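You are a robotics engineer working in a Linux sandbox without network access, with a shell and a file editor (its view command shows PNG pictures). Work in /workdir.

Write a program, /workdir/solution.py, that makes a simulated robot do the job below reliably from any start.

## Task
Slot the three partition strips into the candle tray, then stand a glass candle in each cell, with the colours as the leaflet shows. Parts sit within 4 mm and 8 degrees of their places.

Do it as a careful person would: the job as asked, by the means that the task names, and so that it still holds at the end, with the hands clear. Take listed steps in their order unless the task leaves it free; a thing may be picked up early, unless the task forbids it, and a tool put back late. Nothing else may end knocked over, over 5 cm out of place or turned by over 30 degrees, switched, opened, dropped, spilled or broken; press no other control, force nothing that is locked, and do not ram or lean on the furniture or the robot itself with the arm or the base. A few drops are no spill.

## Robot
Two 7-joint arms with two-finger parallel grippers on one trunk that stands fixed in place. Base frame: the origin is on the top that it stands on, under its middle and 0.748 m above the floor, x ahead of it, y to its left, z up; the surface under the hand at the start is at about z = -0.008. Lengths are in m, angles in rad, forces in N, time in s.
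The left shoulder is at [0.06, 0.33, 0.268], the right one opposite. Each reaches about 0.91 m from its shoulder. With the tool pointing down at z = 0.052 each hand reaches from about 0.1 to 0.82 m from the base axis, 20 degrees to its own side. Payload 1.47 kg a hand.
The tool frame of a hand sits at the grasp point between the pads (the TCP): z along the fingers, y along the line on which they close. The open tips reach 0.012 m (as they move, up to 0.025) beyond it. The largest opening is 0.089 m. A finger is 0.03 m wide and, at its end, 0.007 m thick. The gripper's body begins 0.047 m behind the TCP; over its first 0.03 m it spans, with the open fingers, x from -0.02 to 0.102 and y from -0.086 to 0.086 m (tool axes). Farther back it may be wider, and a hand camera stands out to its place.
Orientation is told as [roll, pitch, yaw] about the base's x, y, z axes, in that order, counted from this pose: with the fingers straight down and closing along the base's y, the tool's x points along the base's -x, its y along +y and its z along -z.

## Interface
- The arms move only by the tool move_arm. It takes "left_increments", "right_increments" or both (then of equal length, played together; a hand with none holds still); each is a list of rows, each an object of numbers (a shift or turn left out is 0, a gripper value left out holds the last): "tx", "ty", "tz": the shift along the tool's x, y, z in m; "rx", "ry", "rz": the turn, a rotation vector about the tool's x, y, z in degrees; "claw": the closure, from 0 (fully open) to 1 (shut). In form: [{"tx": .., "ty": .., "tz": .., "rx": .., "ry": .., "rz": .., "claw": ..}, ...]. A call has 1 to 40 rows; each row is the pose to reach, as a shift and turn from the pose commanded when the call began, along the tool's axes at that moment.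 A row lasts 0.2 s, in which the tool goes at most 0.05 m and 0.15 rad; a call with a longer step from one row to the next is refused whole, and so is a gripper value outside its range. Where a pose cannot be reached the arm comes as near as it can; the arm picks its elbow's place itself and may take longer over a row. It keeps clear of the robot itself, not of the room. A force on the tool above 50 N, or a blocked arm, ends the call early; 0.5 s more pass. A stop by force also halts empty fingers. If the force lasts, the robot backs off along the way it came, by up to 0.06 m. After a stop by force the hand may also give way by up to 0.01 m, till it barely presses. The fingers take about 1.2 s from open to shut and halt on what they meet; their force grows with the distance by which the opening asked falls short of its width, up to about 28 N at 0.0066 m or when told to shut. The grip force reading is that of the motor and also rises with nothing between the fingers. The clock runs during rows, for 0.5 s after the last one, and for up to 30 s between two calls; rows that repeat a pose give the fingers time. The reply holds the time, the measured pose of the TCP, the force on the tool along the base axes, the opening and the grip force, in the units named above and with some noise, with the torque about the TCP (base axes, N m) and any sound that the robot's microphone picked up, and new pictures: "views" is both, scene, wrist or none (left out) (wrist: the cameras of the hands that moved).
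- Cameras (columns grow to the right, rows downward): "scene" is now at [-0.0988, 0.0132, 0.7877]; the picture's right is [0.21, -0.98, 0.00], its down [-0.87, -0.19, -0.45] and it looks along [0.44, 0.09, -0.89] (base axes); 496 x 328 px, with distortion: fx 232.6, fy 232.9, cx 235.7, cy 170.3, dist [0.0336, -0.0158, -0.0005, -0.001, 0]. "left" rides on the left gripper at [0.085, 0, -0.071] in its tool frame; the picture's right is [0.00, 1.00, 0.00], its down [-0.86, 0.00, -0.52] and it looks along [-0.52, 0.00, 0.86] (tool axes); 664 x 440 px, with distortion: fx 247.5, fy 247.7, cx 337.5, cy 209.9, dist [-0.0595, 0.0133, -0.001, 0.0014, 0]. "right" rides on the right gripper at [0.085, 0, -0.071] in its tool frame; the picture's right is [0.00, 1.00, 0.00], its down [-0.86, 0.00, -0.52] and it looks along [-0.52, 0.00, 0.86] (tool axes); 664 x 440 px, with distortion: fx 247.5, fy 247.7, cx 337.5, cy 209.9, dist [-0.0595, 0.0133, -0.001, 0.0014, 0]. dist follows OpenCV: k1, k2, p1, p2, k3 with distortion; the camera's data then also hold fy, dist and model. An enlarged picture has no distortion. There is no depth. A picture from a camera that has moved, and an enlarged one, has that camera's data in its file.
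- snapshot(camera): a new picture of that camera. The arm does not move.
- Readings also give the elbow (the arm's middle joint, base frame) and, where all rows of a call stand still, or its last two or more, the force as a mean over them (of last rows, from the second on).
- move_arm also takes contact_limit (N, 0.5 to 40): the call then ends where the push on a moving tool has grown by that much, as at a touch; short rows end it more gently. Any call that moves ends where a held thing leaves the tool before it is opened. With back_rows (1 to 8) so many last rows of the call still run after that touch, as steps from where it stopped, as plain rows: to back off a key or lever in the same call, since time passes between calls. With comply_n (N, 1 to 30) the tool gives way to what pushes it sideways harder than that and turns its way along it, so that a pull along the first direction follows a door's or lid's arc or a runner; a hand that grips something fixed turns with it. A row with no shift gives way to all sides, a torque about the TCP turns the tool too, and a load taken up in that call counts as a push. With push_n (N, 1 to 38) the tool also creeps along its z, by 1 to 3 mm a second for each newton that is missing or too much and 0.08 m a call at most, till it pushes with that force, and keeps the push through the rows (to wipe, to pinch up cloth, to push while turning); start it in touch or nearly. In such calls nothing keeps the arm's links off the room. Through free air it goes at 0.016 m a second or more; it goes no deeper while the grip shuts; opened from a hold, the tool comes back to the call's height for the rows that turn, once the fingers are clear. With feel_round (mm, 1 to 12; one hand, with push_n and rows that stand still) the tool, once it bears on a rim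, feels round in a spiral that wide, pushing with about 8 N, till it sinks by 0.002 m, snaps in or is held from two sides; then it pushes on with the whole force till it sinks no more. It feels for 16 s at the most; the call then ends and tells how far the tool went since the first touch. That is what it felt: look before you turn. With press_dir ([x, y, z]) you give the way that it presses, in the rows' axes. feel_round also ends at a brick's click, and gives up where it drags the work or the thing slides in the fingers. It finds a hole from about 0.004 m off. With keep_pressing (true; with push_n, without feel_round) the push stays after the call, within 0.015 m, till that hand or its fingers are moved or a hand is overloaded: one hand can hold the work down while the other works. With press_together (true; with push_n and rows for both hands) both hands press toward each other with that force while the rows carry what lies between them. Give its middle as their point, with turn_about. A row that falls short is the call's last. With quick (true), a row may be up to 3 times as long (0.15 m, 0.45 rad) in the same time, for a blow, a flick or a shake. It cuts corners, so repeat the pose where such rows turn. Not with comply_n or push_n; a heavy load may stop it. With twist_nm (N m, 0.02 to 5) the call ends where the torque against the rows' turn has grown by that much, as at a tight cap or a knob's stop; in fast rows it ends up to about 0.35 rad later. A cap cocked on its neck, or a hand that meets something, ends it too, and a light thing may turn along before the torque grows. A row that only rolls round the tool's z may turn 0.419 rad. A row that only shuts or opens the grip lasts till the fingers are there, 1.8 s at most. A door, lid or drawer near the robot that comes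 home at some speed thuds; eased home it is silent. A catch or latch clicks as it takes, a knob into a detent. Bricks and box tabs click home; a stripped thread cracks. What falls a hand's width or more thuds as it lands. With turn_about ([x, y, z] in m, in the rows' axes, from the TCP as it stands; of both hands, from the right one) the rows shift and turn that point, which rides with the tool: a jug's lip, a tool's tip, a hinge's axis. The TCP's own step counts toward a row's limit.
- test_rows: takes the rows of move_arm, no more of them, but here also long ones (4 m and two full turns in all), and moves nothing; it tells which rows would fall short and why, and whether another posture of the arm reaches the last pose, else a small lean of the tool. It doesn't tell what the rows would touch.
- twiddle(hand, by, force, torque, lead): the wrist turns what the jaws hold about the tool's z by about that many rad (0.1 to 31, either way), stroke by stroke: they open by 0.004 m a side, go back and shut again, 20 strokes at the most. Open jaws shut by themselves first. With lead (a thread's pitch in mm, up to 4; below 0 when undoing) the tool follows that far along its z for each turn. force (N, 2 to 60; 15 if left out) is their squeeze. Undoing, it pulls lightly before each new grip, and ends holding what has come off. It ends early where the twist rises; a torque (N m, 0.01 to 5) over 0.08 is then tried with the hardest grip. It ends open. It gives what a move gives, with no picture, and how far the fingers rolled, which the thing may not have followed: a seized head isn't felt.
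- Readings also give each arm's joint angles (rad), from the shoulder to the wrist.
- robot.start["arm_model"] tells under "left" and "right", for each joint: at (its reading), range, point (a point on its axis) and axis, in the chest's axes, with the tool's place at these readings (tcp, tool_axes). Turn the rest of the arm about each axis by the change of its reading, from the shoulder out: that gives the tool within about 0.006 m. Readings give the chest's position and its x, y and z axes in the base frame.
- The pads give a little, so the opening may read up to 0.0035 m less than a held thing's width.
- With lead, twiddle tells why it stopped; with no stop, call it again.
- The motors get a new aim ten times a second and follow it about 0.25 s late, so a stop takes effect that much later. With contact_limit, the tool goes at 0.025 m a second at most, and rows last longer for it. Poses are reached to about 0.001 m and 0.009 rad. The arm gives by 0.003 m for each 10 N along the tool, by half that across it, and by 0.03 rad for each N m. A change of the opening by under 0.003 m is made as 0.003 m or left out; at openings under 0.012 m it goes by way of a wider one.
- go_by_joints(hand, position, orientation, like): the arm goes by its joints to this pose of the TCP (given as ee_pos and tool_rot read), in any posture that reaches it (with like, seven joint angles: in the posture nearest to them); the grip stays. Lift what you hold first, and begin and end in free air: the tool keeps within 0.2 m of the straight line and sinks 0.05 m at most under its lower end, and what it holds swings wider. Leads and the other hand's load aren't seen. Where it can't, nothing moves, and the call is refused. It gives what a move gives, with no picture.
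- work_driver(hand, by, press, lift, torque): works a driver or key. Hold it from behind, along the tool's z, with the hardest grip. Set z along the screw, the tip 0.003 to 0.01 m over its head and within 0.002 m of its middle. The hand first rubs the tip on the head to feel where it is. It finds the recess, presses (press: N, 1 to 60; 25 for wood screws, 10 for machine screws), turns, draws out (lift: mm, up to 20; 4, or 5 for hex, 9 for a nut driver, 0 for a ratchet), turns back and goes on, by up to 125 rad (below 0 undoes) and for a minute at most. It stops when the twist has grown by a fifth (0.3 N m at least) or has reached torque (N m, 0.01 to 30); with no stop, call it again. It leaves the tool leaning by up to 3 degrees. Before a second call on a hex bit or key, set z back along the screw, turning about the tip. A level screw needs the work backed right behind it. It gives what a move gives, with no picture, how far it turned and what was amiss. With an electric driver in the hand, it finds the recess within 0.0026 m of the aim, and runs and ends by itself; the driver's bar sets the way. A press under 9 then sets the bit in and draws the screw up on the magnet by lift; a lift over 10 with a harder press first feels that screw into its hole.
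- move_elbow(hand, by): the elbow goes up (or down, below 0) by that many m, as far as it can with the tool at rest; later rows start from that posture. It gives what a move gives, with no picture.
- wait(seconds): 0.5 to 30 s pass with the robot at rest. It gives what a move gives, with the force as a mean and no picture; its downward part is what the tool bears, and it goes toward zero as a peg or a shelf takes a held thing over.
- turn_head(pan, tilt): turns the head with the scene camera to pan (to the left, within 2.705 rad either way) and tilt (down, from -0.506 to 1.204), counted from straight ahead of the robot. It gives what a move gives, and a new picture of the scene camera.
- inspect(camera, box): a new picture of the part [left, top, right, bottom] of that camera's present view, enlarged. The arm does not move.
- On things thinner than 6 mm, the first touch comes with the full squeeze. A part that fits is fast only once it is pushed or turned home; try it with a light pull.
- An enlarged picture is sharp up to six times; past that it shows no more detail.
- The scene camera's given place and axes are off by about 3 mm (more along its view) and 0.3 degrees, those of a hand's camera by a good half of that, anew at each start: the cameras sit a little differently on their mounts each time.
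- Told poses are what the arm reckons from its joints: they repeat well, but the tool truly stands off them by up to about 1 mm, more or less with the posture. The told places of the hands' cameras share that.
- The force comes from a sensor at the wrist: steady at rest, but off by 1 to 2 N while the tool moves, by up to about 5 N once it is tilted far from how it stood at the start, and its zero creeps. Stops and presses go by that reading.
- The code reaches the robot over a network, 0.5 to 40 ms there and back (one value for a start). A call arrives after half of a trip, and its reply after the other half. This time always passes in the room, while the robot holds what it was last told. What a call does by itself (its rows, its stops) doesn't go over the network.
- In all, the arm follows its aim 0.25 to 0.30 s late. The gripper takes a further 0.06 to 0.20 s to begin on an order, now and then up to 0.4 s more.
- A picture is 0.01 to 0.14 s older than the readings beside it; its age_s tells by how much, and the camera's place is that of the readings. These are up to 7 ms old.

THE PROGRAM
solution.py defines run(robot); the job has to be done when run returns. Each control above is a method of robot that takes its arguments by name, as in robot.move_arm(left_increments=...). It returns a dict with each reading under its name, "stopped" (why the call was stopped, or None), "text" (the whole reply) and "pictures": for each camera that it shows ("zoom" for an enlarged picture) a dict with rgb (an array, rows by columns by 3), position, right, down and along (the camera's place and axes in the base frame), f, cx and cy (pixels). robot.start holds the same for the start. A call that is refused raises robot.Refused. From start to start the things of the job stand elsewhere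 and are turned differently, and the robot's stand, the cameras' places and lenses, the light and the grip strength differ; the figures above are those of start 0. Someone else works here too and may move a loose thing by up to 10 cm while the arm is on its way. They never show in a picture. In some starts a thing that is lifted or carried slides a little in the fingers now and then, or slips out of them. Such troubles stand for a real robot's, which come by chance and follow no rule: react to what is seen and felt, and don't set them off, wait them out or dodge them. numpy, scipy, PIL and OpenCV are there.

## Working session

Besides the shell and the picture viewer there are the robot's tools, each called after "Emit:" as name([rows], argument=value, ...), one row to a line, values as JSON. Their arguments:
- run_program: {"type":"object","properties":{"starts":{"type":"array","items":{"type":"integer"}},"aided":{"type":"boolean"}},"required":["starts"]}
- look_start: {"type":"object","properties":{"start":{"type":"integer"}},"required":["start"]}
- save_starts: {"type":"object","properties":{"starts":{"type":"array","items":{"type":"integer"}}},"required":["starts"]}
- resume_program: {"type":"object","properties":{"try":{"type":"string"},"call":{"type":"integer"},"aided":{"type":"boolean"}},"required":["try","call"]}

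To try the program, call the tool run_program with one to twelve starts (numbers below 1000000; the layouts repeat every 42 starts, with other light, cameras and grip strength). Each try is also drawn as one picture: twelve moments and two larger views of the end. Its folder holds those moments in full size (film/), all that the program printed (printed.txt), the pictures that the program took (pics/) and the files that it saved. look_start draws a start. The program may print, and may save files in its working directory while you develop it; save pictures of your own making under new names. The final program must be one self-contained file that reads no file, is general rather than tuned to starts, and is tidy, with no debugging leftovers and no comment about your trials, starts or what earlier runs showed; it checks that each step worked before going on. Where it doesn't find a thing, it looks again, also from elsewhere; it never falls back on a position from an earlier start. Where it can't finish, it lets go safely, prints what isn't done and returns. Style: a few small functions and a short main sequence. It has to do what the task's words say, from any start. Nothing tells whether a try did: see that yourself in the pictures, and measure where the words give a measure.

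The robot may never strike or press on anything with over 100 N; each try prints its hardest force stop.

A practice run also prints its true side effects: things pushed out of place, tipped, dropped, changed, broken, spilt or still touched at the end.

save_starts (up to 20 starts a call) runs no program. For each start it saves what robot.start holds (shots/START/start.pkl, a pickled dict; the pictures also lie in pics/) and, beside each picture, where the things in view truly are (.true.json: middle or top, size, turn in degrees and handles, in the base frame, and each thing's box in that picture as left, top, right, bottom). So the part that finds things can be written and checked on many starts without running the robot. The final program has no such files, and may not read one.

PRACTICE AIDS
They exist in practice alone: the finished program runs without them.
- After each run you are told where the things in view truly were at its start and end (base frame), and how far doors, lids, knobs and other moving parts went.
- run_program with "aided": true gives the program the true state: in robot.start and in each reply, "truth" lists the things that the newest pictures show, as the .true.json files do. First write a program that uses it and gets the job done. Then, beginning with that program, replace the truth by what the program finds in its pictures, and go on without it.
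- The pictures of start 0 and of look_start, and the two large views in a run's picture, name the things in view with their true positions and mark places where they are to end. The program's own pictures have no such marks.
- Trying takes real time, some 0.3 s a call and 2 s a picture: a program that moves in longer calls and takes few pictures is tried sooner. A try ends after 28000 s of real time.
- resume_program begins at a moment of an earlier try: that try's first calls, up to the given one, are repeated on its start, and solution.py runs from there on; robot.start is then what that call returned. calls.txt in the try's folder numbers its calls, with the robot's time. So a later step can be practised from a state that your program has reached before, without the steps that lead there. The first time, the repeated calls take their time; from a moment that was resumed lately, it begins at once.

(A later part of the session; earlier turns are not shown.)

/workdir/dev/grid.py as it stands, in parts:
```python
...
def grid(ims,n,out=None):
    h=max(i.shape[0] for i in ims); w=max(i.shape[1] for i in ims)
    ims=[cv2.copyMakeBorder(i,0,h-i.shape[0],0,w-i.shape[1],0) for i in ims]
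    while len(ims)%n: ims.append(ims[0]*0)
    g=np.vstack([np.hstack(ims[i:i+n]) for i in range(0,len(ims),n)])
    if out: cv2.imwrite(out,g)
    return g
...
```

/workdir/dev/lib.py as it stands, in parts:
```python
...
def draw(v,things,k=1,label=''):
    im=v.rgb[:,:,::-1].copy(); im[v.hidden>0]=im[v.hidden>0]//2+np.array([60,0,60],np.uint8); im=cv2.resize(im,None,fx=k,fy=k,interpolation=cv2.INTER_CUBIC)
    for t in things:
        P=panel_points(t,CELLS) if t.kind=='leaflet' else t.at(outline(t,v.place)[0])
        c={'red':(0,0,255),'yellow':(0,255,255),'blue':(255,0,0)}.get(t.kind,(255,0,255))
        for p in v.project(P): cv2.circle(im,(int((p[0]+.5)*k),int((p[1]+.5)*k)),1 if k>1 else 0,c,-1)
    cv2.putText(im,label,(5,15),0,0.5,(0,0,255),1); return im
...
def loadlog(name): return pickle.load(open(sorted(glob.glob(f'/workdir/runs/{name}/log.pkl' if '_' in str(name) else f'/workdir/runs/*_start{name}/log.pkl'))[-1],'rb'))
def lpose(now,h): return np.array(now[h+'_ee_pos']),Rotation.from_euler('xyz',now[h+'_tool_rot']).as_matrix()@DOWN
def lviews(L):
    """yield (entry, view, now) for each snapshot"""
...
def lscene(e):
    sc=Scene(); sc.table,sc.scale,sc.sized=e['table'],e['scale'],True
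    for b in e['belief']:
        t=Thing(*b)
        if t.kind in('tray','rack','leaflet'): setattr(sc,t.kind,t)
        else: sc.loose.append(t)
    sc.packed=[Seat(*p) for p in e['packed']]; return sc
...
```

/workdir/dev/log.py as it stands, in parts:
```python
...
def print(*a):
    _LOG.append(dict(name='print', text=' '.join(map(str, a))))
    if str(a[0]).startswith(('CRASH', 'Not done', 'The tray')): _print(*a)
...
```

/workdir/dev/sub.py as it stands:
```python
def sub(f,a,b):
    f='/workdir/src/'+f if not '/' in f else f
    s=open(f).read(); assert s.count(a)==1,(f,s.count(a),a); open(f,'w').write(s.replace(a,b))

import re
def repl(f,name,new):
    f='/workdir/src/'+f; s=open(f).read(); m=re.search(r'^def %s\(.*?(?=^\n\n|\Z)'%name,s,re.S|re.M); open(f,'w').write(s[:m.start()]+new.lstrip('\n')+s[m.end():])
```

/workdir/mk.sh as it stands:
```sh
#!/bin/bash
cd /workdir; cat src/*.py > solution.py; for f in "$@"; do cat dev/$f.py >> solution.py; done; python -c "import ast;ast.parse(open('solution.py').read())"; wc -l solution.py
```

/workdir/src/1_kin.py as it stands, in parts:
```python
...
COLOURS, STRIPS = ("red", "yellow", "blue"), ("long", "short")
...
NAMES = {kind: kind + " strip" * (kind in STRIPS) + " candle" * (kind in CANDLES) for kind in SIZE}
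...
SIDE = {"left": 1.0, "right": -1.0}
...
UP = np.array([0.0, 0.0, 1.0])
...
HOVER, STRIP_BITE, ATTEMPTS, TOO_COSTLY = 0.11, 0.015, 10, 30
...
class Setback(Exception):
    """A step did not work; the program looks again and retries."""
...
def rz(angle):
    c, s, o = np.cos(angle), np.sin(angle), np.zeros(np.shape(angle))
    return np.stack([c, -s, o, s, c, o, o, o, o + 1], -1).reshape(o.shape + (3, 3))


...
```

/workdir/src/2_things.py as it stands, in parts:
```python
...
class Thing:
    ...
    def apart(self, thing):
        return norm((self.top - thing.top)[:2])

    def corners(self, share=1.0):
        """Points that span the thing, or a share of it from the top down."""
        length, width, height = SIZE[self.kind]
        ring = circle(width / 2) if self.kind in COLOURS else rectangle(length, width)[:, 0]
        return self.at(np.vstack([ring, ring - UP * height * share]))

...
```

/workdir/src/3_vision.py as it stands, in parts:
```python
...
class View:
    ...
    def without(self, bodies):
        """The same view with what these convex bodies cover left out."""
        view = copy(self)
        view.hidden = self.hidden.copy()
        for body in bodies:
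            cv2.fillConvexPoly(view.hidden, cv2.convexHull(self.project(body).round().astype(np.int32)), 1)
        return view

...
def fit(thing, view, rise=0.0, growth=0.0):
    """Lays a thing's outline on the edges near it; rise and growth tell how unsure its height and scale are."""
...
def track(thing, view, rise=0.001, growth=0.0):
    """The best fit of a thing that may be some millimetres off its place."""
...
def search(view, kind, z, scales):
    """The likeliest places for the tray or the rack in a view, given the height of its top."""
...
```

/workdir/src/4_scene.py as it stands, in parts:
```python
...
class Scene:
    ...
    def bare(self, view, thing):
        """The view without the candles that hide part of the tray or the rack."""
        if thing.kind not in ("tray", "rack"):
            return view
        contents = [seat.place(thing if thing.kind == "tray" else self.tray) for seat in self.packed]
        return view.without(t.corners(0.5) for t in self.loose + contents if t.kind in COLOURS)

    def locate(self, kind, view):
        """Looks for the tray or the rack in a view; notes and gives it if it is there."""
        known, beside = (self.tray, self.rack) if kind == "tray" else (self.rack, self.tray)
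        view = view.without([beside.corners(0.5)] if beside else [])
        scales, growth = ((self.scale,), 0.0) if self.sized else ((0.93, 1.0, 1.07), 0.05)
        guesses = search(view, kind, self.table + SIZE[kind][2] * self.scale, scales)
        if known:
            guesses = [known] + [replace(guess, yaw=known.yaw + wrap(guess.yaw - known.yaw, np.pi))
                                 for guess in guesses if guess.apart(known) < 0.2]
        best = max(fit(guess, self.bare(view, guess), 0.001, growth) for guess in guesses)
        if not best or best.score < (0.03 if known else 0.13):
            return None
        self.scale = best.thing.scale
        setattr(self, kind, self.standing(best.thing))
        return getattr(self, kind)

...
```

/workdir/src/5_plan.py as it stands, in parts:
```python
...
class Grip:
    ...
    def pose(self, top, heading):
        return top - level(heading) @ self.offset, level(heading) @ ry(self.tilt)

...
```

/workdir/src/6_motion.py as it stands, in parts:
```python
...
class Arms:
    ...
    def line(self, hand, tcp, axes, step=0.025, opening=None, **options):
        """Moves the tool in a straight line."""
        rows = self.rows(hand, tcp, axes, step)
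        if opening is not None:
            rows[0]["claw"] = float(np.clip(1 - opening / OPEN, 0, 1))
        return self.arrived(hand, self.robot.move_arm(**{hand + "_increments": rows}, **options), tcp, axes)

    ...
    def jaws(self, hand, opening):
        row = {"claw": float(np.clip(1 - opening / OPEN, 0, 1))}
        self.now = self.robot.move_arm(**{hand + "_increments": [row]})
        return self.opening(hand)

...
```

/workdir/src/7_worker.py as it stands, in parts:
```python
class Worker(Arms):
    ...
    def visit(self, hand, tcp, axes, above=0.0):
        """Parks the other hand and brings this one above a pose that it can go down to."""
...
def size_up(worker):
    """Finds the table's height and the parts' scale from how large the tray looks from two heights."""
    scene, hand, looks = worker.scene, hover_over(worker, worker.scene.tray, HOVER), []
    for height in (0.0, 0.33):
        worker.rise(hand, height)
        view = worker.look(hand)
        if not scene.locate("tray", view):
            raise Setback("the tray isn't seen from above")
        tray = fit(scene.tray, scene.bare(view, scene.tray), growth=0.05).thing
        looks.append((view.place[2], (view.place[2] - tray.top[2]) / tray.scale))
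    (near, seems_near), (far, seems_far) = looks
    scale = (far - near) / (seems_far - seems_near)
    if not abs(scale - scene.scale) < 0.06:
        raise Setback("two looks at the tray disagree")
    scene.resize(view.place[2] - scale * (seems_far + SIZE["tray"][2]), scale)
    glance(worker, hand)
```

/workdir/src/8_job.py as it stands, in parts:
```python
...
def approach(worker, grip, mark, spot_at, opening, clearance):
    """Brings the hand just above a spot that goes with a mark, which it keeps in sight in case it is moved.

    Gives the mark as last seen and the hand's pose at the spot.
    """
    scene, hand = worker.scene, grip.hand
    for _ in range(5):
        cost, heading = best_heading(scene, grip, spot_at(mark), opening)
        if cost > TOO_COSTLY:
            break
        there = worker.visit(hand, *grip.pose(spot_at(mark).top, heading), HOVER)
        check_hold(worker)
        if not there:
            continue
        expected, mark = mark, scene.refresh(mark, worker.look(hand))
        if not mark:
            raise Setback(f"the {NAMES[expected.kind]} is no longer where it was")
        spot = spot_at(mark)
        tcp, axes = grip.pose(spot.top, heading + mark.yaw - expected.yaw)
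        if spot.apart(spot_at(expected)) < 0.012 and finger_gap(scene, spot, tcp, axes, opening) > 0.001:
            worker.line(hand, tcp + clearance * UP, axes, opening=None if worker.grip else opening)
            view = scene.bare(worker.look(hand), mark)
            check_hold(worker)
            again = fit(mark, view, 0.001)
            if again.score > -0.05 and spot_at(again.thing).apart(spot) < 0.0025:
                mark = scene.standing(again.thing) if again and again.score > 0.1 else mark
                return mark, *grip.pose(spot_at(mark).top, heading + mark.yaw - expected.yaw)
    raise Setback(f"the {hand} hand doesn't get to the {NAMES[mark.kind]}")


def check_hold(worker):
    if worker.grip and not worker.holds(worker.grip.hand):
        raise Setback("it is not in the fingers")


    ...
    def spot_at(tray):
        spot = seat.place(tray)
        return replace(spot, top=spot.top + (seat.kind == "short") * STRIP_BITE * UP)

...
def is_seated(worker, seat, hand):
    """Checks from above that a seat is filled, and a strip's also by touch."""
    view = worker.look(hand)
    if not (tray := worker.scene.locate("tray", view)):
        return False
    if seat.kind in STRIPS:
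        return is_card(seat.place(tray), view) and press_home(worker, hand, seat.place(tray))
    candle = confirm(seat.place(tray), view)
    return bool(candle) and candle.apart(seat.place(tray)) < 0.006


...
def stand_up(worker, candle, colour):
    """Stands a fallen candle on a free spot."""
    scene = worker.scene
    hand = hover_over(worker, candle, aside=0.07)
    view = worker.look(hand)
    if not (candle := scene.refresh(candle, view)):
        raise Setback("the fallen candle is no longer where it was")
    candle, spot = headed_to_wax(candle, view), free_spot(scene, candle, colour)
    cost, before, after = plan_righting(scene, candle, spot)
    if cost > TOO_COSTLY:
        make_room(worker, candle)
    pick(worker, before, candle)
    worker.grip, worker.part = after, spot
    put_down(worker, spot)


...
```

View /workdir/view/a.png

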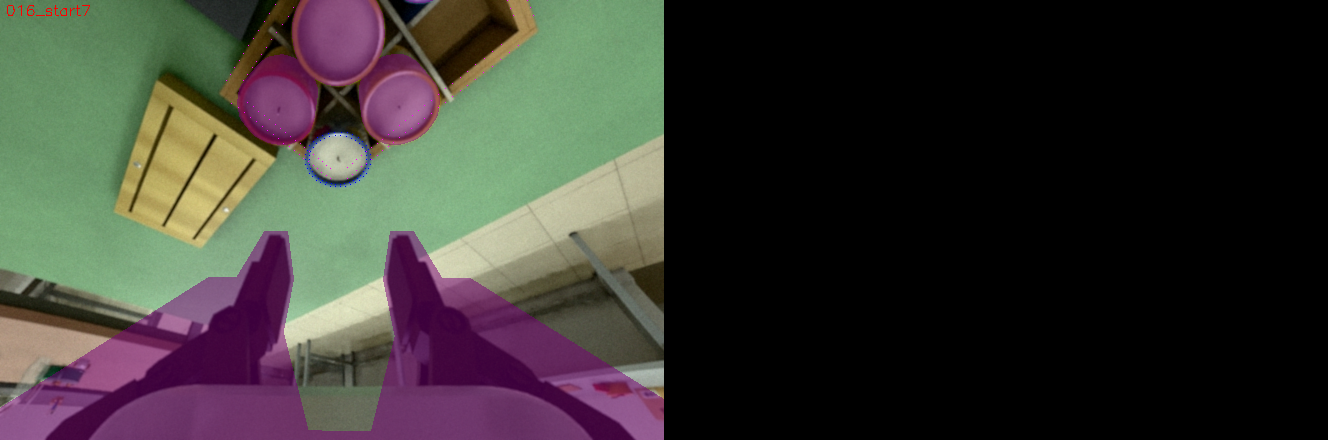

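```bash
cd /workdir && cat > dev/t20.py <<'E'
exec(open('dev/lib.py').read())
from multiprocessing import Pool
cv2.setNumThreads(1)
def one(name):
    L=loadlog(name); out=[]
    for e,v,now in lviews(L):
        k=len(e['packed'])
        if e['stack'][0] in('place','is_seated') and k>=5:
            S=lscene(e); w=v.without([S.rack.corners(.5)] if S.rack else []); z=lpose(now,e['args']['camera'])[0][2]
            f=fit(S.tray,S.bare(w,S.tray),.001); tag=e['stack'][0]+('low' if z<.15 else '')
            G=[fit(g,S.bare(w,g),.001) for g in search(w,'tray',S.tray.top[2],(S.scale,)) if g.apart(S.tray)<.2] if z>.15 else []
            out.append((tag,k,name,e['n'],f.score,f.pinned,max([g.score for g in G if g.pinned and g.thing.apart(S.tray)>.002],default=-1),max([g.score for g in G if g.pinned and g.thing.apart(S.tray)<.002],default=-1),f.thing.apart(S.tray)*1000))
    return out
names=[d.split('/')[1] for a in sys.argv[1:] for d in sorted(glob.glob(f'runs/{a}*/log.pkl'))]
R=[o for r in Pool(2).map(one,names,1) for o in r]
for key in sorted({r[:2] for r in R}):
    A=np.array([r[4:] for r in R if r[:2]==key],float); print(*key,len(A),'true',np.percentile(A[:,0],[0,20,50]),'pin %.2f'%A[:,1].mean(),'false',np.sort(A[:,2])[-2:],'margin %.2f'%(A[:,0]-A[:,2]).min(),'found by search %.2f'%(A[:,3]>.03).mean(),'d %.1f'%A[:,4].max())
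E
time OMP_NUM_THREADS=1 python dev/t20.py 012 016
```

```text
is_seated 5 8 true [0.04 0.09 0.16] pin 1.00 false [0.02 0.03] margin 0.08 found by search 0.88 d 0.7
is_seated 6 8 true [0.13 0.15 0.19] pin 1.00 false [0.02 0.03] margin 0.18 found by search 0.88 d 0.4
is_seated 7 8 true [0.02 0.06 0.16] pin 1.00 false [0.06 0.06] margin 0.08 found by search 0.75 d 0.4
is_seated 8 7 true [0.08 0.11 0.12] pin 1.00 false [0.04 0.05] margin 0.07 found by search 1.00 d 0.9
place 5 14 true [0.13 0.18 0.19] pin 1.00 false [0.08 0.19] margin 0.01 found by search 0.93 d 2.0
place 6 14 true [0.13 0.2  0.22] pin 1.00 false [0.11 0.2 ] margin 0.00 found by search 0.86 d 2.2
place 7 14 true [0.12 0.14 0.18] pin 1.00 false [0.07 0.07] margin 0.10 found by search 0.86 d 1.7
place 8 13 true [0.05 0.09 0.11] pin 1.00 false [0.05 0.05] margin 0.04 found by search 0.77 d 1.7
placelow 5 14 true [0.12 0.13 0.16] pin 1.00 false [-1. -1.] margin 1.12 found by search 0.00 d 0.6
placelow 6 14 true [0.1  0.17 0.19] pin 1.00 false [-1. -1.] margin 1.10 found by search 0.00 d 0.5
placelow 7 14 true [0.08 0.1  0.15] pin 1.00 false [-1. -1.] margin 1.08 found by search 0.00 d 0.6
placelow 8 13 true [0.04 0.05 0.12] pin 0.92 false [-1. -1.] margin 1.04 found by search 0.00 d 0.5
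real	0m22.461s
user	0m42.037s
sys	0m1.009s
```

```bash
cd /workdir && python - <<'E'
import sys,re; sys.path.insert(0,'dev')
from sub import *
sub('4_scene.py','''        best = max(fit(guess, self.bare(view, guess), 0.001, growth) for guess in guesses)
        if not best or best.score < (0.03 if known else 0.13):
''','''        sightings = [fit(guess, self.bare(view, guess), 0.001, growth) for guess in guesses]
        sightings[0].score += 0.04 * bool(known)
        if not (best := max(sightings)) or best.score < (0.05 if known else 0.13):
''')
sub('8_job.py','''        there = worker.visit(hand, *grip.pose(spot_at(mark).top, heading), HOVER)
''','''        tcp, axes = grip.pose(spot_at(mark).top, heading)
        there = worker.visit(hand, tcp, axes, HOVER)
''')
sub('8_job.py','''        if not mark:
            raise Setback(f"the {NAMES[expected.kind]} is no longer where it was")''','''        if not mark:
            scene.refused.append((hand, tcp, axes))
            raise Setback(f"the {NAMES[expected.kind]} isn't seen where it was")''')
sub('8_job.py','the fallen candle is no longer where it was',"the fallen candle isn't seen where it was")
sub('8_job.py','''    if not (tray := worker.scene.locate("tray", view)):
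        return False
''','''    tray = worker.scene.locate("tray", view) or worker.scene.tray
''')
sub('7_worker.py','worker.scene.tray, HOVER)','worker.scene.tray)')
E
cat > dev/x2.py <<'E'

# ---- dev: let candles fall over once to practise the recovery
_pick, _dropped = pick, set()
def pick(worker, grip, part):
    _pick(worker, grip, part)
    k = len(worker.scene.packed)
    if k in (3, 4, 5) and k not in _dropped and part.kind in COLOURS:
        _dropped.add(k); rng = np.random.default_rng(int(abs(part.top[0]) * 1e6)); h = grip.hand; tcp, axes = worker.aim[h]
        worker.line(h, tcp - 0.05 * UP, Rotation.from_rotvec(rz(rng.uniform(0, 6.3))[0] * 0.35).as_matrix() @ axes)
        worker.jaws(h, 0.07); worker.jaws(h, 0.0); print('DEV dropped', part.kind, part.top.round(3))
        check_hold(worker)
E
cat dev/rep.py; ./mk.sh log
```

```text
exec(open('dev/lib.py').read())
verbose='-v' in sys.argv
for s in [a for a in sys.argv[1:] if a[0]!='-']:
    L=loadlog(s); aided='truth' in L[0]['reply']; last=[e for e in L if 'table' in e][-1]
    if aided: sc,table=ltrue(L)
    else: sc,table=last['scale'],last['table']
    print('==',s,'calls',last['n'],'dscale %.2f%% dtable %.1f'%((last['scale']/sc-1)*100,(last['table']-table)*1000)); now=L[0]['reply']; prev=None; n=0; pr=[]
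    for e in L:
        r=e.get('reply'); n=e.get('n',n)
        if e['name']=='print':
            if e['text'].startswith('proud'): pr.append(round(float(e['text'].split()[1])*1000,1))
            else: print('  ',n,'>>',e['text'][:200])
            continue
        if r and 'left_ee_pos' in r: now=r
        st='/'.join(e['stack'][:3])
        if 'refused' in e and (verbose or e['stack'].count('hop')!=1): print('  ',n,st,'REFUSED',e['refused'][:110])
        if e['name']=='test_rows' and 'fall short' in r['text']: print('  ',n,st,'SHORT',r['text'][:110])
        if r and r.get('stopped') and e['name'] in('move_arm','go_by_joints') and not('as was asked' in r['stopped'] and e['stack'][-2] in('lower','press_home')): print('  ',n,len(e['packed']),st,'STOP',r['stopped'][:100],*[now[h+'_ee_pos'] for h in SIDE if h in str(e['args'])])
        if verbose and r and n: h='left' if 'left' in str(e['args']) else 'right'; print('  ',n,now['clock'],len(e['packed']),e['name'],'/'.join(e['stack']),h[0],now[h+'_ee_pos'],now[h+'_contact_force'],now[h+'_gripper_width'])
        if aided and e['name']=='snapshot' and e['grip'] and e['grip'][0]==e['args']['camera']:
            g=Grip(*e['grip']); H=g.held(Thing(*e['part']),*lpose(now,g.hand)); c=H.top-UP*H.size[2]/2
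            t=min(r['truth'],key=lambda t:norm(t['centre']-c)); d=(t['centre']-c)@rz(H.yaw)*1000
            if (norm(d[:2])>1.7 or abs(d[2])>2.2 or t['tilt']) and (prev is None or norm(d-prev)>1.3): print('  ',n,'held',H.kind,'tilt',g.tilt,d.round(1),t['tilt'])
            prev=d
    if aided:
        T=[e['reply']['truth'] for e in L if 'reply' in e and e['name']=='snapshot'][-1]
    print('   proud',pr)
1295 solution.py
```

Emit:
run_program(starts=[9,10,12,13,14,15,17,18,19,20], aided=true)

```text
start 9: the program ran to its end; ended at 485 s after 319 calls; force stops 0; side effects: none; picture: runs/017_start9/film.png
truly, at the start (base frame, m): candle tray middle [0.394, 0.108, 0.017], turned -96.0 degrees; long partition strip middle [0.331, 0.318, 0.028], turned -94.0 degrees; short partition strip middle [0.247, 0.323, 0.028], turned -94.0 degrees; short partition strip middle [0.289, 0.32, 0.028], turned -94.0 degrees; glass candle middle [0.091, -0.192, 0.033], turned -108.0 degrees; glass candle middle [0.094, -0.076, 0.033], turned -76.0 degrees; glass candle middle [0.386, -0.04, 0.033], turned 101.0 degrees; glass candle middle [0.126, 0.023, 0.033], turned -41.0 degrees; glass candle middle [0.192, -0.112, 0.033], turned -37.0 degrees; glass candle middle [0.193, -0.232, 0.033], turned -105.0 degrees; leaflet middle [0.597, 0.2, 0.135], turned -94.0 degrees; partition strip carton middle [0.683, -0.44, 0.064], turned -90.0 degrees
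truly, at the end (base frame, m): candle tray middle [0.395, 0.109, 0.017], turned -96.0 degrees; long partition strip middle [0.396, 0.11, 0.026], turned -96.0 degrees; short partition strip middle [0.392, 0.081, 0.026], turned 174.0 degrees; short partition strip middle [0.399, 0.138, 0.026], turned 174.0 degrees; glass candle middle [0.359, 0.054, 0.037], turned 126.0 degrees; glass candle middle [0.425, 0.106, 0.037], turned -55.0 degrees; glass candle middle [0.373, 0.17, 0.037], turned 95.0 degrees; glass candle middle [0.418, 0.049, 0.037], turned -80.0 degrees; glass candle middle [0.366, 0.113, 0.037], turned 19.0 degrees; glass candle middle [0.43, 0.164, 0.037], turned 110.0 degrees; partition strip carton middle [0.683, -0.44, 0.064], turned -90.0 degrees
The tray is packed.
colours yrbybr table -0.0026 scale 1.0495 real 522 cpu 29

start 10: the program ran to its end; ended at 473 s after 301 calls; force stops 0; side effects: none; picture: runs/017_start10/film.png
truly, at the start (base frame, m): candle tray middle [0.211, 0.212, 0.015], turned -174.0 degrees; long partition strip middle [0.274, 0.39, 0.025], turned -87.0 degrees; short partition strip middle [0.198, 0.385, 0.025], turned -87.0 degrees; short partition strip middle [0.236, 0.387, 0.025], turned -87.0 degrees; glass candle middle [0.122, -0.021, 0.029], turned 166.0 degrees; glass candle middle [0.422, 0.067, 0.029], turned 9.0 degrees; glass candle middle [0.242, -0.114, 0.029], turned -92.0 degrees; glass candle middle [0.204, 0.043, 0.029], turned -42.0 degrees; glass candle middle [0.014, -0.149, 0.029], turned -30.0 degrees; glass candle middle [0.394, 0.252, 0.029], turned -27.0 degrees; leaflet middle [0.597, 0.187, 0.136], turned -81.0 degrees
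truly, at the end (base frame, m): candle tray middle [0.215, 0.215, 0.015], turned -174.0 degrees; long partition strip middle [0.216, 0.216, 0.023], turned -174.0 degrees; short partition strip middle [0.242, 0.218, 0.023], turned 96.0 degrees; short partition strip middle [0.189, 0.213, 0.023], turned -84.0 degrees; glass candle middle [0.16, 0.237, 0.033], turned 142.0 degrees; glass candle middle [0.213, 0.242, 0.033], turned 60.0 degrees; glass candle middle [0.165, 0.185, 0.033], turned -86.0 degrees; glass candle middle [0.265, 0.247, 0.033], turned -81.0 degrees; glass candle middle [0.217, 0.19, 0.033], turned -99.0 degrees; glass candle middle [0.271, 0.195, 0.033], turned -36.0 degrees
The tray is packed.
colours yrbybr table -0.0034 scale 0.9517 real 489 cpu 26

start 12: the program ran to its end; ended at 468 s after 302 calls; force stops 0; side effects: none; picture: runs/017_start12/film.png
truly, at the start (base frame, m): candle tray middle [0.271, 0.035, 0.015], turned -166.0 degrees; long partition strip middle [0.209, 0.212, 0.026], turned -85.0 degrees; short partition strip middle [0.126, 0.205, 0.026], turned -85.0 degrees; short partition strip middle [0.167, 0.208, 0.026], turned -85.0 degrees; glass candle middle [0.265, -0.128, 0.031], turned 47.0 degrees; glass candle middle [0.183, -0.123, 0.031], turned 164.0 degrees; glass candle middle [0.333, -0.257, 0.031], turned -174.0 degrees; glass candle middle [0.052, -0.141, 0.031], turned 146.0 degrees; glass candle middle [0.153, -0.239, 0.031], turned -127.0 degrees; glass candle middle [0.256, -0.308, 0.031], turned -160.0 degrees; leaflet middle [0.526, -0.09, 0.126], turned -85.0 degrees; partition strip carton middle [0.667, -0.488, 0.062], turned -81.0 degrees
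truly, at the end (base frame, m): candle tray middle [0.27, 0.035, 0.015], turned -166.0 degrees; long partition strip middle [0.27, 0.036, 0.023], turned -166.0 degrees; short partition strip middle [0.297, 0.043, 0.023], turned 104.0 degrees; short partition strip middle [0.242, 0.028, 0.023], turned 104.0 degrees; glass candle middle [0.209, 0.05, 0.035], turned 91.0 degrees; glass candle middle [0.263, 0.063, 0.035], turned -168.0 degrees; glass candle middle [0.221, -0.005, 0.035], turned -111.0 degrees; glass candle middle [0.318, 0.077, 0.035], turned -155.0 degrees; glass candle middle [0.277, 0.008, 0.035], turned 127.0 degrees; glass candle middle [0.332, 0.022, 0.035], turned -101.0 degrees; partition strip carton middle [0.667, -0.488, 0.062], turned -81.0 degrees
The tray is packed.
colours yrbybr table -0.0044 scale 1.0233 real 491 cpu 26

start 13: the program ran to its end; ended at 582 s after 378 calls; force stops 0; side effects: none; picture: runs/017_start13/film.png
truly, at the start (base frame, m): candle tray middle [0.179, 0.157, 0.018], turned 150.0 degrees; long partition strip middle [0.288, 0.349, 0.028], turned -94.0 degrees; short partition strip middle [0.21, 0.354, 0.028], turned -94.0 degrees; short partition strip middle [0.249, 0.352, 0.028], turned -94.0 degrees; glass candle middle [0.338, 0.108, 0.032], turned -124.0 degrees; glass candle middle [0.213, -0.032, 0.032], turned -171.0 degrees; glass candle middle [0.239, -0.251, 0.032], turned -85.0 degrees; glass candle middle [0.121, -0.023, 0.032], turned 116.0 degrees; glass candle middle [0.134, -0.149, 0.032], turned 175.0 degrees; glass candle middle [0.357, -0.067, 0.032], turned -177.0 degrees; leaflet middle [0.56, 0.022, 0.136], turned -87.0 degrees
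truly, at the end (base frame, m): candle tray middle [0.179, 0.157, 0.018], turned 150.0 degrees; long partition strip middle [0.179, 0.157, 0.026], turned -30.0 degrees; short partition strip middle [0.202, 0.144, 0.026], turned -120.0 degrees; short partition strip middle [0.156, 0.171, 0.026], turned -120.0 degrees; glass candle middle [0.146, 0.207, 0.036], turned 86.0 degrees; glass candle middle [0.166, 0.134, 0.036], turned -177.0 degrees; glass candle middle [0.239, 0.153, 0.036], turned 20.0 degrees; glass candle middle [0.119, 0.16, 0.036], turned -94.0 degrees; glass candle middle [0.192, 0.18, 0.036], turned 146.0 degrees; glass candle middle [0.211, 0.107, 0.036], turned 151.0 degrees; partition strip carton middle [0.642, -0.41, 0.065], turned -90.0 degrees
The tray is packed.
colours yrbybr table -0.0002 scale 0.9654 real 596 cpu 39

start 14: the program ran to its end; ended at 510 s after 333 calls; force stops 0; side effects: none; picture: runs/017_start14/film.png
truly, at the start (base frame, m): candle tray middle [0.262, 0.011, 0.019], turned -91.0 degrees; long partition strip middle [0.28, 0.24, 0.029], turned -84.0 degrees; short partition strip middle [0.196, 0.231, 0.029], turned -84.0 degrees; short partition strip middle [0.238, 0.236, 0.029], turned -84.0 degrees; glass candle middle [0.239, -0.154, 0.035], turned 105.0 degrees; glass candle middle [0.396, 0.029, 0.035], turned 142.0 degrees; glass candle middle [0.415, -0.054, 0.035], turned 7.0 degrees; glass candle middle [0.131, -0.101, 0.035], turned -11.0 degrees; glass candle middle [0.153, 0.212, 0.035], turned 180.0 degrees; glass candle middle [0.233, -0.265, 0.035], turned 1.0 degrees; leaflet middle [0.604, -0.022, 0.133], turned -98.0 degrees
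truly, at the end (base frame, m): candle tray middle [0.263, 0.016, 0.019], turned -91.0 degrees; long partition strip middle [0.263, 0.017, 0.027], turned -91.0 degrees; short partition strip middle [0.264, 0.045, 0.027], turned -1.0 degrees; short partition strip middle [0.262, -0.013, 0.027], turned 179.0 degrees; glass candle middle [0.232, -0.041, 0.039], turned 104.0 degrees; glass candle middle [0.234, 0.016, 0.039], turned 110.0 degrees; glass candle middle [0.236, 0.075, 0.039], turned 80.0 degrees; glass candle middle [0.292, -0.044, 0.039], turned -118.0 degrees; glass candle middle [0.293, 0.016, 0.039], turned -151.0 degrees; glass candle middle [0.293, 0.073, 0.039], turned 90.0 degrees; partition strip carton middle [0.748, -0.453, 0.066], turned -80.0 degrees
The tray is packed.
colours yrbybr table -0.0020 scale 1.0509 real 551 cpu 26

start 15: the program ran to its end; ended at 840 s after 601 calls; force stops 0; side effects: none; picture: runs/017_start15/film.png
truly, at the start (base frame, m): candle tray middle [0.205, 0.137, 0.009], turned 65.0 degrees; long partition strip middle [0.259, 0.422, 0.018], turned -85.0 degrees; short partition strip middle [0.182, 0.414, 0.018], turned -85.0 degrees; short partition strip middle [0.22, 0.418, 0.018], turned -85.0 degrees; glass candle middle [0.154, -0.074, 0.023], turned 115.0 degrees; glass candle middle [0.372, 0.327, 0.023], turned 94.0 degrees; glass candle middle [0.236, -0.073, 0.023], turned -58.0 degrees; glass candle middle [0.371, 0.188, 0.023], turned 98.0 degrees; glass candle middle [0.087, -0.2, 0.023], turned 148.0 degrees; glass candle middle [0.34, -0.19, 0.023], turned -41.0 degrees; leaflet middle [0.562, 0.14, 0.132], turned -82.0 degrees; partition strip carton middle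 [0.726, -0.273, 0.064], turned -81.0 degrees
truly, at the end (base frame, m): candle tray middle [0.206, 0.14, 0.009], turned 65.0 degrees; long partition strip middle [0.207, 0.14, 0.016], turned 65.0 degrees; short partition strip middle [0.218, 0.164, 0.016], turned 155.0 degrees; short partition strip middle [0.195, 0.116, 0.016], turned 155.0 degrees; glass candle middle [0.154, -0.074, 0.023], turned 115.0 degrees; glass candle middle [0.183, 0.151, 0.027], turned -21.0 degrees; glass candle middle [0.205, 0.199, 0.027], turned -23.0 degrees; glass candle middle [0.328, 0.14, 0.013], turned 138.0 degrees; glass candle middle [0.23, 0.129, 0.027], turned 18.0 degrees; glass candle middle [0.159, 0.102, 0.027], turned 9.0 degrees
Not done: blue candle at (-1, -0.5), red candle at (1, -0.5)
colours yrbybr table -0.0093 scale 0.9638 real 776 cpu 51

start 17: the program ran to its end; ended at 490 s after 336 calls; force stops 0; side effects: none; picture: runs/017_start17/film.png
truly, at the start (base frame, m): candle tray middle [0.307, 0.031, 0.016], turned 166.0 degrees; long partition strip middle [0.271, 0.305, 0.026], turned -87.0 degrees; short partition strip middle [0.185, 0.3, 0.026], turned -87.0 degrees; short partition strip middle [0.228, 0.303, 0.026], turned -87.0 degrees; glass candle middle [-0.001, -0.134, 0.032], turned 63.0 degrees; glass candle middle [0.081, 0.114, 0.032], turned 124.0 degrees; glass candle middle [0.188, -0.229, 0.032], turned -110.0 degrees; glass candle middle [0.337, -0.193, 0.032], turned 157.0 degrees; glass candle middle [0.091, -0.131, 0.032], turned 2.0 degrees; glass candle middle [0.167, -0.137, 0.032], turned 112.0 degrees; leaflet middle [0.556, 0.105, 0.134], turned -82.0 degrees; partition strip carton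 middle [0.706, -0.408, 0.062], turned -83.0 degrees
truly, at the end (base frame, m): candle tray middle [0.303, 0.034, 0.015], turned 166.0 degrees; long partition strip middle [0.303, 0.034, 0.024], turned 166.0 degrees; short partition strip middle [0.274, 0.042, 0.024], turned -104.0 degrees; short partition strip middle [0.332, 0.027, 0.024], turned -104.0 degrees; glass candle middle [0.253, 0.078, 0.036], turned -98.0 degrees; glass candle middle [0.295, 0.006, 0.036], turned 110.0 degrees; glass candle middle [0.368, 0.048, 0.036], turned -64.0 degrees; glass candle middle [0.239, 0.019, 0.036], turned 158.0 degrees; glass candle middle [0.31, 0.063, 0.036], turned 3.0 degrees; glass candle middle [0.353, -0.009, 0.036], turned 98.0 degrees; partition strip carton middle [0.706, -0.408, 0.062], turned -83.0 degrees
The tray is packed.
colours yrbybr table -0.0032 scale 1.0696 real 498 cpu 27

start 18: the program ran to its end; ended at 427 s after 268 calls; force stops 0; side effects: none; picture: runs/017_start18/film.png
truly, at the start (base frame, m): candle tray middle [0.357, -0.137, 0.018], turned 93.0 degrees; long partition strip middle [0.308, 0.081, 0.028], turned -83.0 degrees; short partition strip middle [0.224, 0.071, 0.028], turned -83.0 degrees; short partition strip middle [0.266, 0.076, 0.028], turned -83.0 degrees; glass candle middle [0.322, -0.342, 0.034], turned 105.0 degrees; glass candle middle [0.156, -0.156, 0.034], turned 100.0 degrees; glass candle middle [0.424, -0.366, 0.034], turned 81.0 degrees; glass candle middle [0.401, -0.282, 0.034], turned -68.0 degrees; glass candle middle [0.246, -0.499, 0.034], turned -38.0 degrees; leaflet middle [0.594, -0.128, 0.125], turned -97.0 degrees
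truly, at the end (base frame, m): candle tray middle [0.358, -0.136, 0.018], turned 93.0 degrees; long partition strip middle [0.357, -0.136, 0.026], turned -87.0 degrees; short partition strip middle [0.359, -0.165, 0.026], turned -178.0 degrees; short partition strip middle [0.356, -0.107, 0.026], turned 3.0 degrees; glass candle middle [0.331, -0.195, 0.038], turned -162.0 degrees; glass candle middle [0.387, -0.133, 0.038], turned -167.0 degrees; glass candle middle [0.325, -0.078, 0.038], turned -157.0 degrees; glass candle middle [0.391, -0.193, 0.038], turned 81.0 degrees; glass candle middle [0.328, -0.137, 0.038], turned -6.0 degrees; glass candle middle [0.385, -0.076, 0.038], turned 39.0 degrees; partition strip carton middle [0.79, -0.601, 0.064], turned -79.0 degrees
The tray is packed.
colours yrbybr table -0.0028 scale 1.0597 real 450 cpu 24

start 19: the program ran to its end; ended at 412 s after 256 calls; force stops 0; side effects: none; picture: runs/017_start19/film.png
truly, at the start (base frame, m): candle tray middle [0.208, 0.11, 0.012], turned -15.0 degrees; long partition strip middle [0.339, 0.358, 0.023], turned -95.0 degrees; short partition strip middle [0.256, 0.366, 0.023], turned -95.0 degrees; short partition strip middle [0.298, 0.362, 0.023], turned -95.0 degrees; glass candle middle [0.225, -0.152, 0.028], turned 115.0 degrees; glass candle middle [0.385, 0.156, 0.028], turned 115.0 degrees; glass candle middle [0.201, -0.032, 0.028], turned -38.0 degrees; glass candle middle [0.073, -0.145, 0.028], turned -83.0 degrees; glass candle middle [0.341, -0.142, 0.028], turned 149.0 degrees; glass candle middle [0.309, -0.042, 0.028], turned 19.0 degrees; leaflet middle [0.621, 0.073, 0.122], turned -81.0 degrees
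truly, at the end (base frame, m): candle tray middle [0.21, 0.109, 0.012], turned -15.0 degrees; long partition strip middle [0.211, 0.109, 0.02], turned 165.0 degrees; short partition strip middle [0.183, 0.116, 0.02], turned -105.0 degrees; short partition strip middle [0.238, 0.101, 0.02], turned 75.0 degrees; glass candle middle [0.162, 0.151, 0.032], turned 144.0 degrees; glass candle middle [0.218, 0.136, 0.032], turned 130.0 degrees; glass candle middle [0.148, 0.096, 0.032], turned -98.0 degrees; glass candle middle [0.274, 0.121, 0.032], turned -24.0 degrees; glass candle middle [0.203, 0.081, 0.032], turned 163.0 degrees; glass candle middle [0.259, 0.066, 0.032], turned 33.0 degrees; partition strip carton middle [0.672, -0.409, 0.061], turned -91.0 degrees
The tray is packed.
colours yrbybr table -0.0079 scale 1.0394 real 433 cpu 25

start 20: the program ran to its end; ended at 406 s after 259 calls; force stops 0; side effects: none; picture: runs/017_start20/film.png
truly, at the start (base frame, m): candle tray middle [0.263, -0.029, 0.013], turned -115.0 degrees; long partition strip middle [0.309, 0.232, 0.023], turned -89.0 degrees; short partition strip middle [0.229, 0.231, 0.023], turned -89.0 degrees; short partition strip middle [0.269, 0.232, 0.023], turned -89.0 degrees; glass candle middle [0.109, -0.189, 0.028], turned -134.0 degrees; glass candle middle [0.233, -0.199, 0.028], turned 150.0 degrees; glass candle middle [0.119, 0.016, 0.028], turned -83.0 degrees; glass candle middle [0.414, 0.094, 0.028], turned -79.0 degrees; glass candle middle [0.253, -0.362, 0.028], turned -5.0 degrees; glass candle middle [0.301, -0.278, 0.028], turned -99.0 degrees; leaflet middle [0.599, 0.05, 0.131], turned -86.0 degrees; partition strip carton middle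 [0.722, -0.496, 0.064], turned -85.0 degrees
truly, at the end (base frame, m): candle tray middle [0.262, -0.032, 0.013], turned -115.0 degrees; long partition strip middle [0.261, -0.032, 0.021], turned -115.0 degrees; short partition strip middle [0.249, -0.057, 0.021], turned 155.0 degrees; short partition strip middle [0.273, -0.007, 0.021], turned -25.0 degrees; glass candle middle [0.213, -0.07, 0.032], turned 95.0 degrees; glass candle middle [0.237, -0.02, 0.032], turned 170.0 degrees; glass candle middle [0.263, -0.094, 0.032], turned -154.0 degrees; glass candle middle [0.26, 0.03, 0.032], turned -119.0 degrees; glass candle middle [0.287, -0.045, 0.032], turned 29.0 degrees; glass candle middle [0.311, 0.007, 0.032], turned 175.0 degrees; partition strip carton middle [0.722, -0.496, 0.064], turned -85.0 degrees
The tray is packed.
colours yrbybr table -0.0059 scale 1.0042 real 442 cpu 25
```

```bash
cd /workdir && python dev/rep.py 9 10 12 13 14 15 17 18 19 20 | cut -c1-170 | grep -v "^   proud" | head -120
```

```text
== 9 calls 319 dscale -0.05% dtable 0.6
   113 held short tilt 0.0 [-0. -0. -5.] 0
   155 4 pick/shift/line STOP stopped in row 7 (left hand): the held thing left the tool; the commanded pose is now the measured o [0.198, -0.2321, 0.1695]
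   158 >> Trying again: red candle at (-1, 0.5) it is not in the fingers
   213 held yellow tilt 0.0 [ 0.2 -0.1 -8.5] 1
   251 >> Trying again: red candle at (1, -0.5) the fallen candle isn't seen where it was
   262 >> Trying again: red candle at (1, -0.5) the fallen candle isn't seen where it was
   319 >> The tray is packed.
== 10 calls 301 dscale 0.23% dtable -0.2
   68 >> caught [  8.1  -0.5 -29.3] [0.3 0.1 0.2] [ 36. -47.  -1.]
   254 >> Trying again: blue candle at (-1, -0.5) the blue candle isn't seen where it was
   301 >> The tray is packed.
== 12 calls 302 dscale -0.16% dtable -0.1
   66 0 pick/shift/line STOP stopped in row 6 (right hand): the held thing left the tool; the commanded pose is now the measured  [0.2082, 0.2113, 0.1334]
   66 >> Trying again: long strip at (0, 0) it is not in the fingers
   101 >> caught [  0.3  -0.2 -32.4] [-0.1  0.3 -2. ] [ -57. -147.  -30.]
   127 held short tilt 0.0 [-0.1  0.2 -4. ] 0
   302 >> The tray is packed.
== 13 calls 378 dscale -0.08% dtable 0.6
   43 >> Trying again: long strip at (0, 0) the right hand doesn't get to the long strip
   82 >> Trying again: short strip at (-0.5, 0) the right hand doesn't get to the short strip
   96 1 pick/shift/line STOP stopped in row 5 (right hand): the held thing left the tool; the commanded pose is now the measured  [0.2494, 0.3458, 0.1253]
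   96 >> Trying again: short strip at (-0.5, 0) it is not in the fingers
   99 >> Trying again: short strip at (-0.5, 0) the right hand doesn't get to the short strip
   118 held short tilt 0.7 [ 0.4  0.3 -3.5] 1
   147 2 pick/shift/line STOP stopped in row 5 (right hand): the held thing left the tool; the commanded pose is now the measured  [0.2501, 0.3458, 0.1247]
   147 >> Trying again: short strip at (0.5, 0) it is not in the fingers
   199 >> Trying again: yellow candle at (0, 0.5) the yellow candle isn't seen where it was
   207 3 pick/shift/line STOP stopped in row 7 (right hand): the held thing left the tool; the commanded pose is now the measured  [0.2536, -0.119, 0.1594]
   207 >> Trying again: yellow candle at (0, 0.5) it is not in the fingers
   234 4 pick/shift/line STOP stopped in row 6 (right hand): the held thing left the tool; the commanded pose is now the measured  [0.3618, -0.064, 0.1527]
   234 >> Trying again: red candle at (-1, 0.5) it is not in the fingers
   283 6 pick/shift/line STOP stopped in row 6 (right hand): the held thing left the tool; the commanded pose is now the measured  [0.1386, -0.1415, 0.1486]
   286 >> Trying again: yellow candle at (0, -0.5) it is not in the fingers
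   378 >> The tray is packed.
== 14 calls 333 dscale -0.12% dtable -0.9
   92 held short tilt 0.0 [-7.7  0.4  1.5] 0
   96 >> caught [  0.7  -0.7 -19.7] [-0.1  0.2 -2. ] [ -22. -110.  -20.]
   100 >> caught [  1.   -0.4 -20.3] [-0.  -0.2 -1.6] [-32. -79.   0.]
   104 >> caught [  1.8  -0.3 -19.8] [ 0.2  0.1 -2.3] [ -33. -149.  -20.]
   108 >> caught [  3.   -0.5 -19.6] [ 0.   0.2 -1.8] [   7. -110.  -10.]
   112 >> caught [  3.7  -0.8 -19.9] [-0.5 -0.3 -0.1] [-49.  41. -10.]
   114 >> caught [  3.8  -0.6 -19.1] [-0.2 -0.1 -2.4] [-52. -79. -10.]
   118 >> caught [  3.9  -0.5 -18.9] [-0.1 -0.1 -2.4] [ -82. -108.  -20.]
   122 >> caught [  5.   -1.8 -19.7] [ 0.   0.4 -1.8] [-41. -29.  10.]
   126 >> caught [  4.8  -1.4 -19.1] [-0.1 -0.1 -1.3] [ -22. -100.    0.]
   130 >> caught [  5.3  -1.3 -18.7] [ 0.2 -0.3 -1.7] [ -83. -148.  -20.]
   134 >> caught [  7.5  -2.3 -19.5] [-0.2 -0.5  0. ] [-99.  42.   0.]
   136 >> caught [  6.9  -2.7 -19. ] [-0.4  0.3 -1.6] [-52. -99. -10.]
   163 >> Trying again: short strip at (0.5, 0) a candle had to be moved out of the way
   291 >> Trying again: blue candle at (-1, -0.5) the blue candle isn't seen where it was
   333 >> The tray is packed.
== 15 calls 601 dscale -0.04% dtable 0.5
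   118 2 pick/shift/line STOP stopped in row 5 (left hand): the held thing left the tool; the commanded pose is now the measured o [0.1803, 0.4265, 0.1101]
   118 >> Trying again: short strip at (0.5, 0) it is not in the fingers
   163 held yellow tilt -0.25 [ 0.2 -0.3 -6.9] 0
   249 7 pick/shift/line STOP stopped in row 8 (left hand): the held thing left the tool; the commanded pose is now the measured o [0.3756, 0.1851, 0.1713]
   251 >> Trying again: blue candle at (-1, -0.5) it is not in the fingers
   284 >> Trying again: blue candle at (-1, -0.5) the fallen candle isn't seen where it was
   324 >> Trying again: blue candle at (-1, -0.5) no hand can take it there
   364 >> Trying again: blue candle at (-1, -0.5) the fallen candle isn't seen where it was
   396 >> Trying again: blue candle at (-1, -0.5) the fallen candle isn't seen where it was
   436 >> Trying again: blue candle at (-1, -0.5) no hand can take it there
   476 >> Trying again: blue candle at (-1, -0.5) the fallen candle isn't seen where it was
   508 >> Trying again: blue candle at (-1, -0.5) the fallen candle isn't seen where it was
   548 >> Trying again: blue candle at (-1, -0.5) no hand can take it there
   597 >> Trying again: blue candle at (-1, -0.5) no hand can take it there
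   601 >> Not done: blue candle at (-1, -0.5), red candle at (1, -0.5)
== 17 calls 336 dscale -0.33% dtable 1.7
   56 >> caught [ -0.7  -1.2 -34.5] [ 0.4  0.7 -2.2] [-54.  75.  60.]
   96 >> Trying again: short strip at (0.5, 0) the short strip isn't seen where it was
   116 >> Trying again: short strip at (0.5, 0) the short strip isn't seen where it was
   129 pick/approach/visit SHORT left hand would fall short: row 4, 5, 6, 7 (row 4: the arm would meet the robot's body; short by 0.006 m and 0
   129 >> Trying again: short strip at (0.5, 0) the left hand doesn't get to the short strip
   154 >> caught [  5.6  -0.2 -19.1] [ 1.6  1.1 -2.4] [ -83. -124.  -11.]
   158 >> caught [  7.1   0.7 -20.3] [ 0.5 -0.2 -1.6] [-45. 114.  -1.]
   280 >> Trying again: red candle at (1, -0.5) the red candle isn't seen where it was
   283 pick/approach/visit REFUSED it found no way there; nothing moved
   285 pick/approach/visit REFUSED it found no way there; nothing moved
   287 pick/approach/visit REFUSED it found no way there; nothing moved
   288 pick/approach/visit REFUSED it found no way there; nothing moved
   290 pick/approach/visit REFUSED it found no way there; nothing moved
   291 pick/approach/visit REFUSED it found no way there; nothing moved
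   297 pick/approach/visit REFUSED it found no way there; nothing moved
   299 pick/approach/visit REFUSED it found no way there; nothing moved
   306 pick/approach/visit REFUSED it found no way there; nothing moved
   308 pick/approach/visit REFUSED it found no way there; nothing moved
   308 >> Trying again: red candle at (1, -0.5) the left hand doesn't get to the red candle
   324 held red tilt -0.25 [-1.2  0.2 -2.6] 0
   336 >> The tray is packed.
== 18 calls 268 dscale -0.08% dtable -0.1
   96 >> caught [  0.6  -0.4 -18.4] [-0.3 -0.2  0.3] [-41.  28.   0.]
   268 >> The tray is packed.
== 19 calls 256 dscale -0.22% dtable 0.1
   256 >> The tray is packed.
== 20 calls 259 dscale -0.19% dtable 0.4
   73 held long tilt 0.0 [-0.5  0.3 -3. ] 0
   110 >> caught [ -0.2  -0.7 -16.9] [0.4 0.1 0.1] [ 37. -62.   0.]
   199 >> Trying again: yellow candle at (0, -0.5) the left hand doesn't get to the yellow candle
   199 >> Trying again: yellow candle at (0, -0.5) the left hand doesn't get to the yellow candle
   259 >> The tray is packed.
```

```bash
cd /workdir && cat > dev/sh.py <<'E'
exec(open('dev/lib.py').read())
# usage: run:call ... ; shows the last snapshot at or before the call with belief
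ims=[]
for a in sys.argv[1:]:
    s,n=a.split(':'); L=loadlog(s); e,v,now=[x for x in lviews(L) if x[0]['n']<=int(n)][-1]; S=lscene(e); c=e['args']['camera']
    print(a,e['n'],'/'.join(e['stack']),c,c in SIDE and (np.array(now[c+'_ee_pos']).round(3).tolist(),np.degrees(now[c+'_tool_rot']).round().tolist()),[(t.kind,t.top[:2].round(3).tolist(),round(np.degrees(t.yaw)),round(float(track(t,v).score),2)) for t in S.loose if t.kind not in COLOURS])
    ims.append(draw(v,[t for t in S.loose+[S.tray] if t],1,a))
grid(ims,2 if len(ims)<5 else 3,'view/a.png')
E
python dev/sh.py 15:284 15:324 9:251 9:262 17:96 17:116
```

```text
15:284 284 find_parts/stand_up/look left ([0.275, 0.05, 0.177], [-0.0, -0.0, 48.0]) [('fallen', [0.327, 0.138], 228, 0.33)]
15:324 324 find_parts/stand_up/make_room/glance/look right ([0.334, 0.118, 0.197], [0.0, -0.0, -133.0]) []
9:251 251 find_parts/stand_up/look right ([0.22, -0.098, 0.158], [0.0, 0.0, -101.0]) [('fallen', [0.206, -0.167], 79, 0.19)]
9:262 262 find_parts/stand_up/look right ([0.202, -0.06, 0.188], [0.0, 0.0, -102.0]) [('fallen', [0.202, -0.161], 78, 0.21)]
17:96 96 pick/approach/look right ([0.185, 0.286, 0.166], [-0.0, 40.0, -87.0]) [('short', [0.184, 0.302], 93, 0.15)]
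17:116 116 pick/approach/look right ([0.186, 0.289, 0.168], [0.0, 29.0, -87.0]) [('short', [0.184, 0.301], 93, 0.19)]
```

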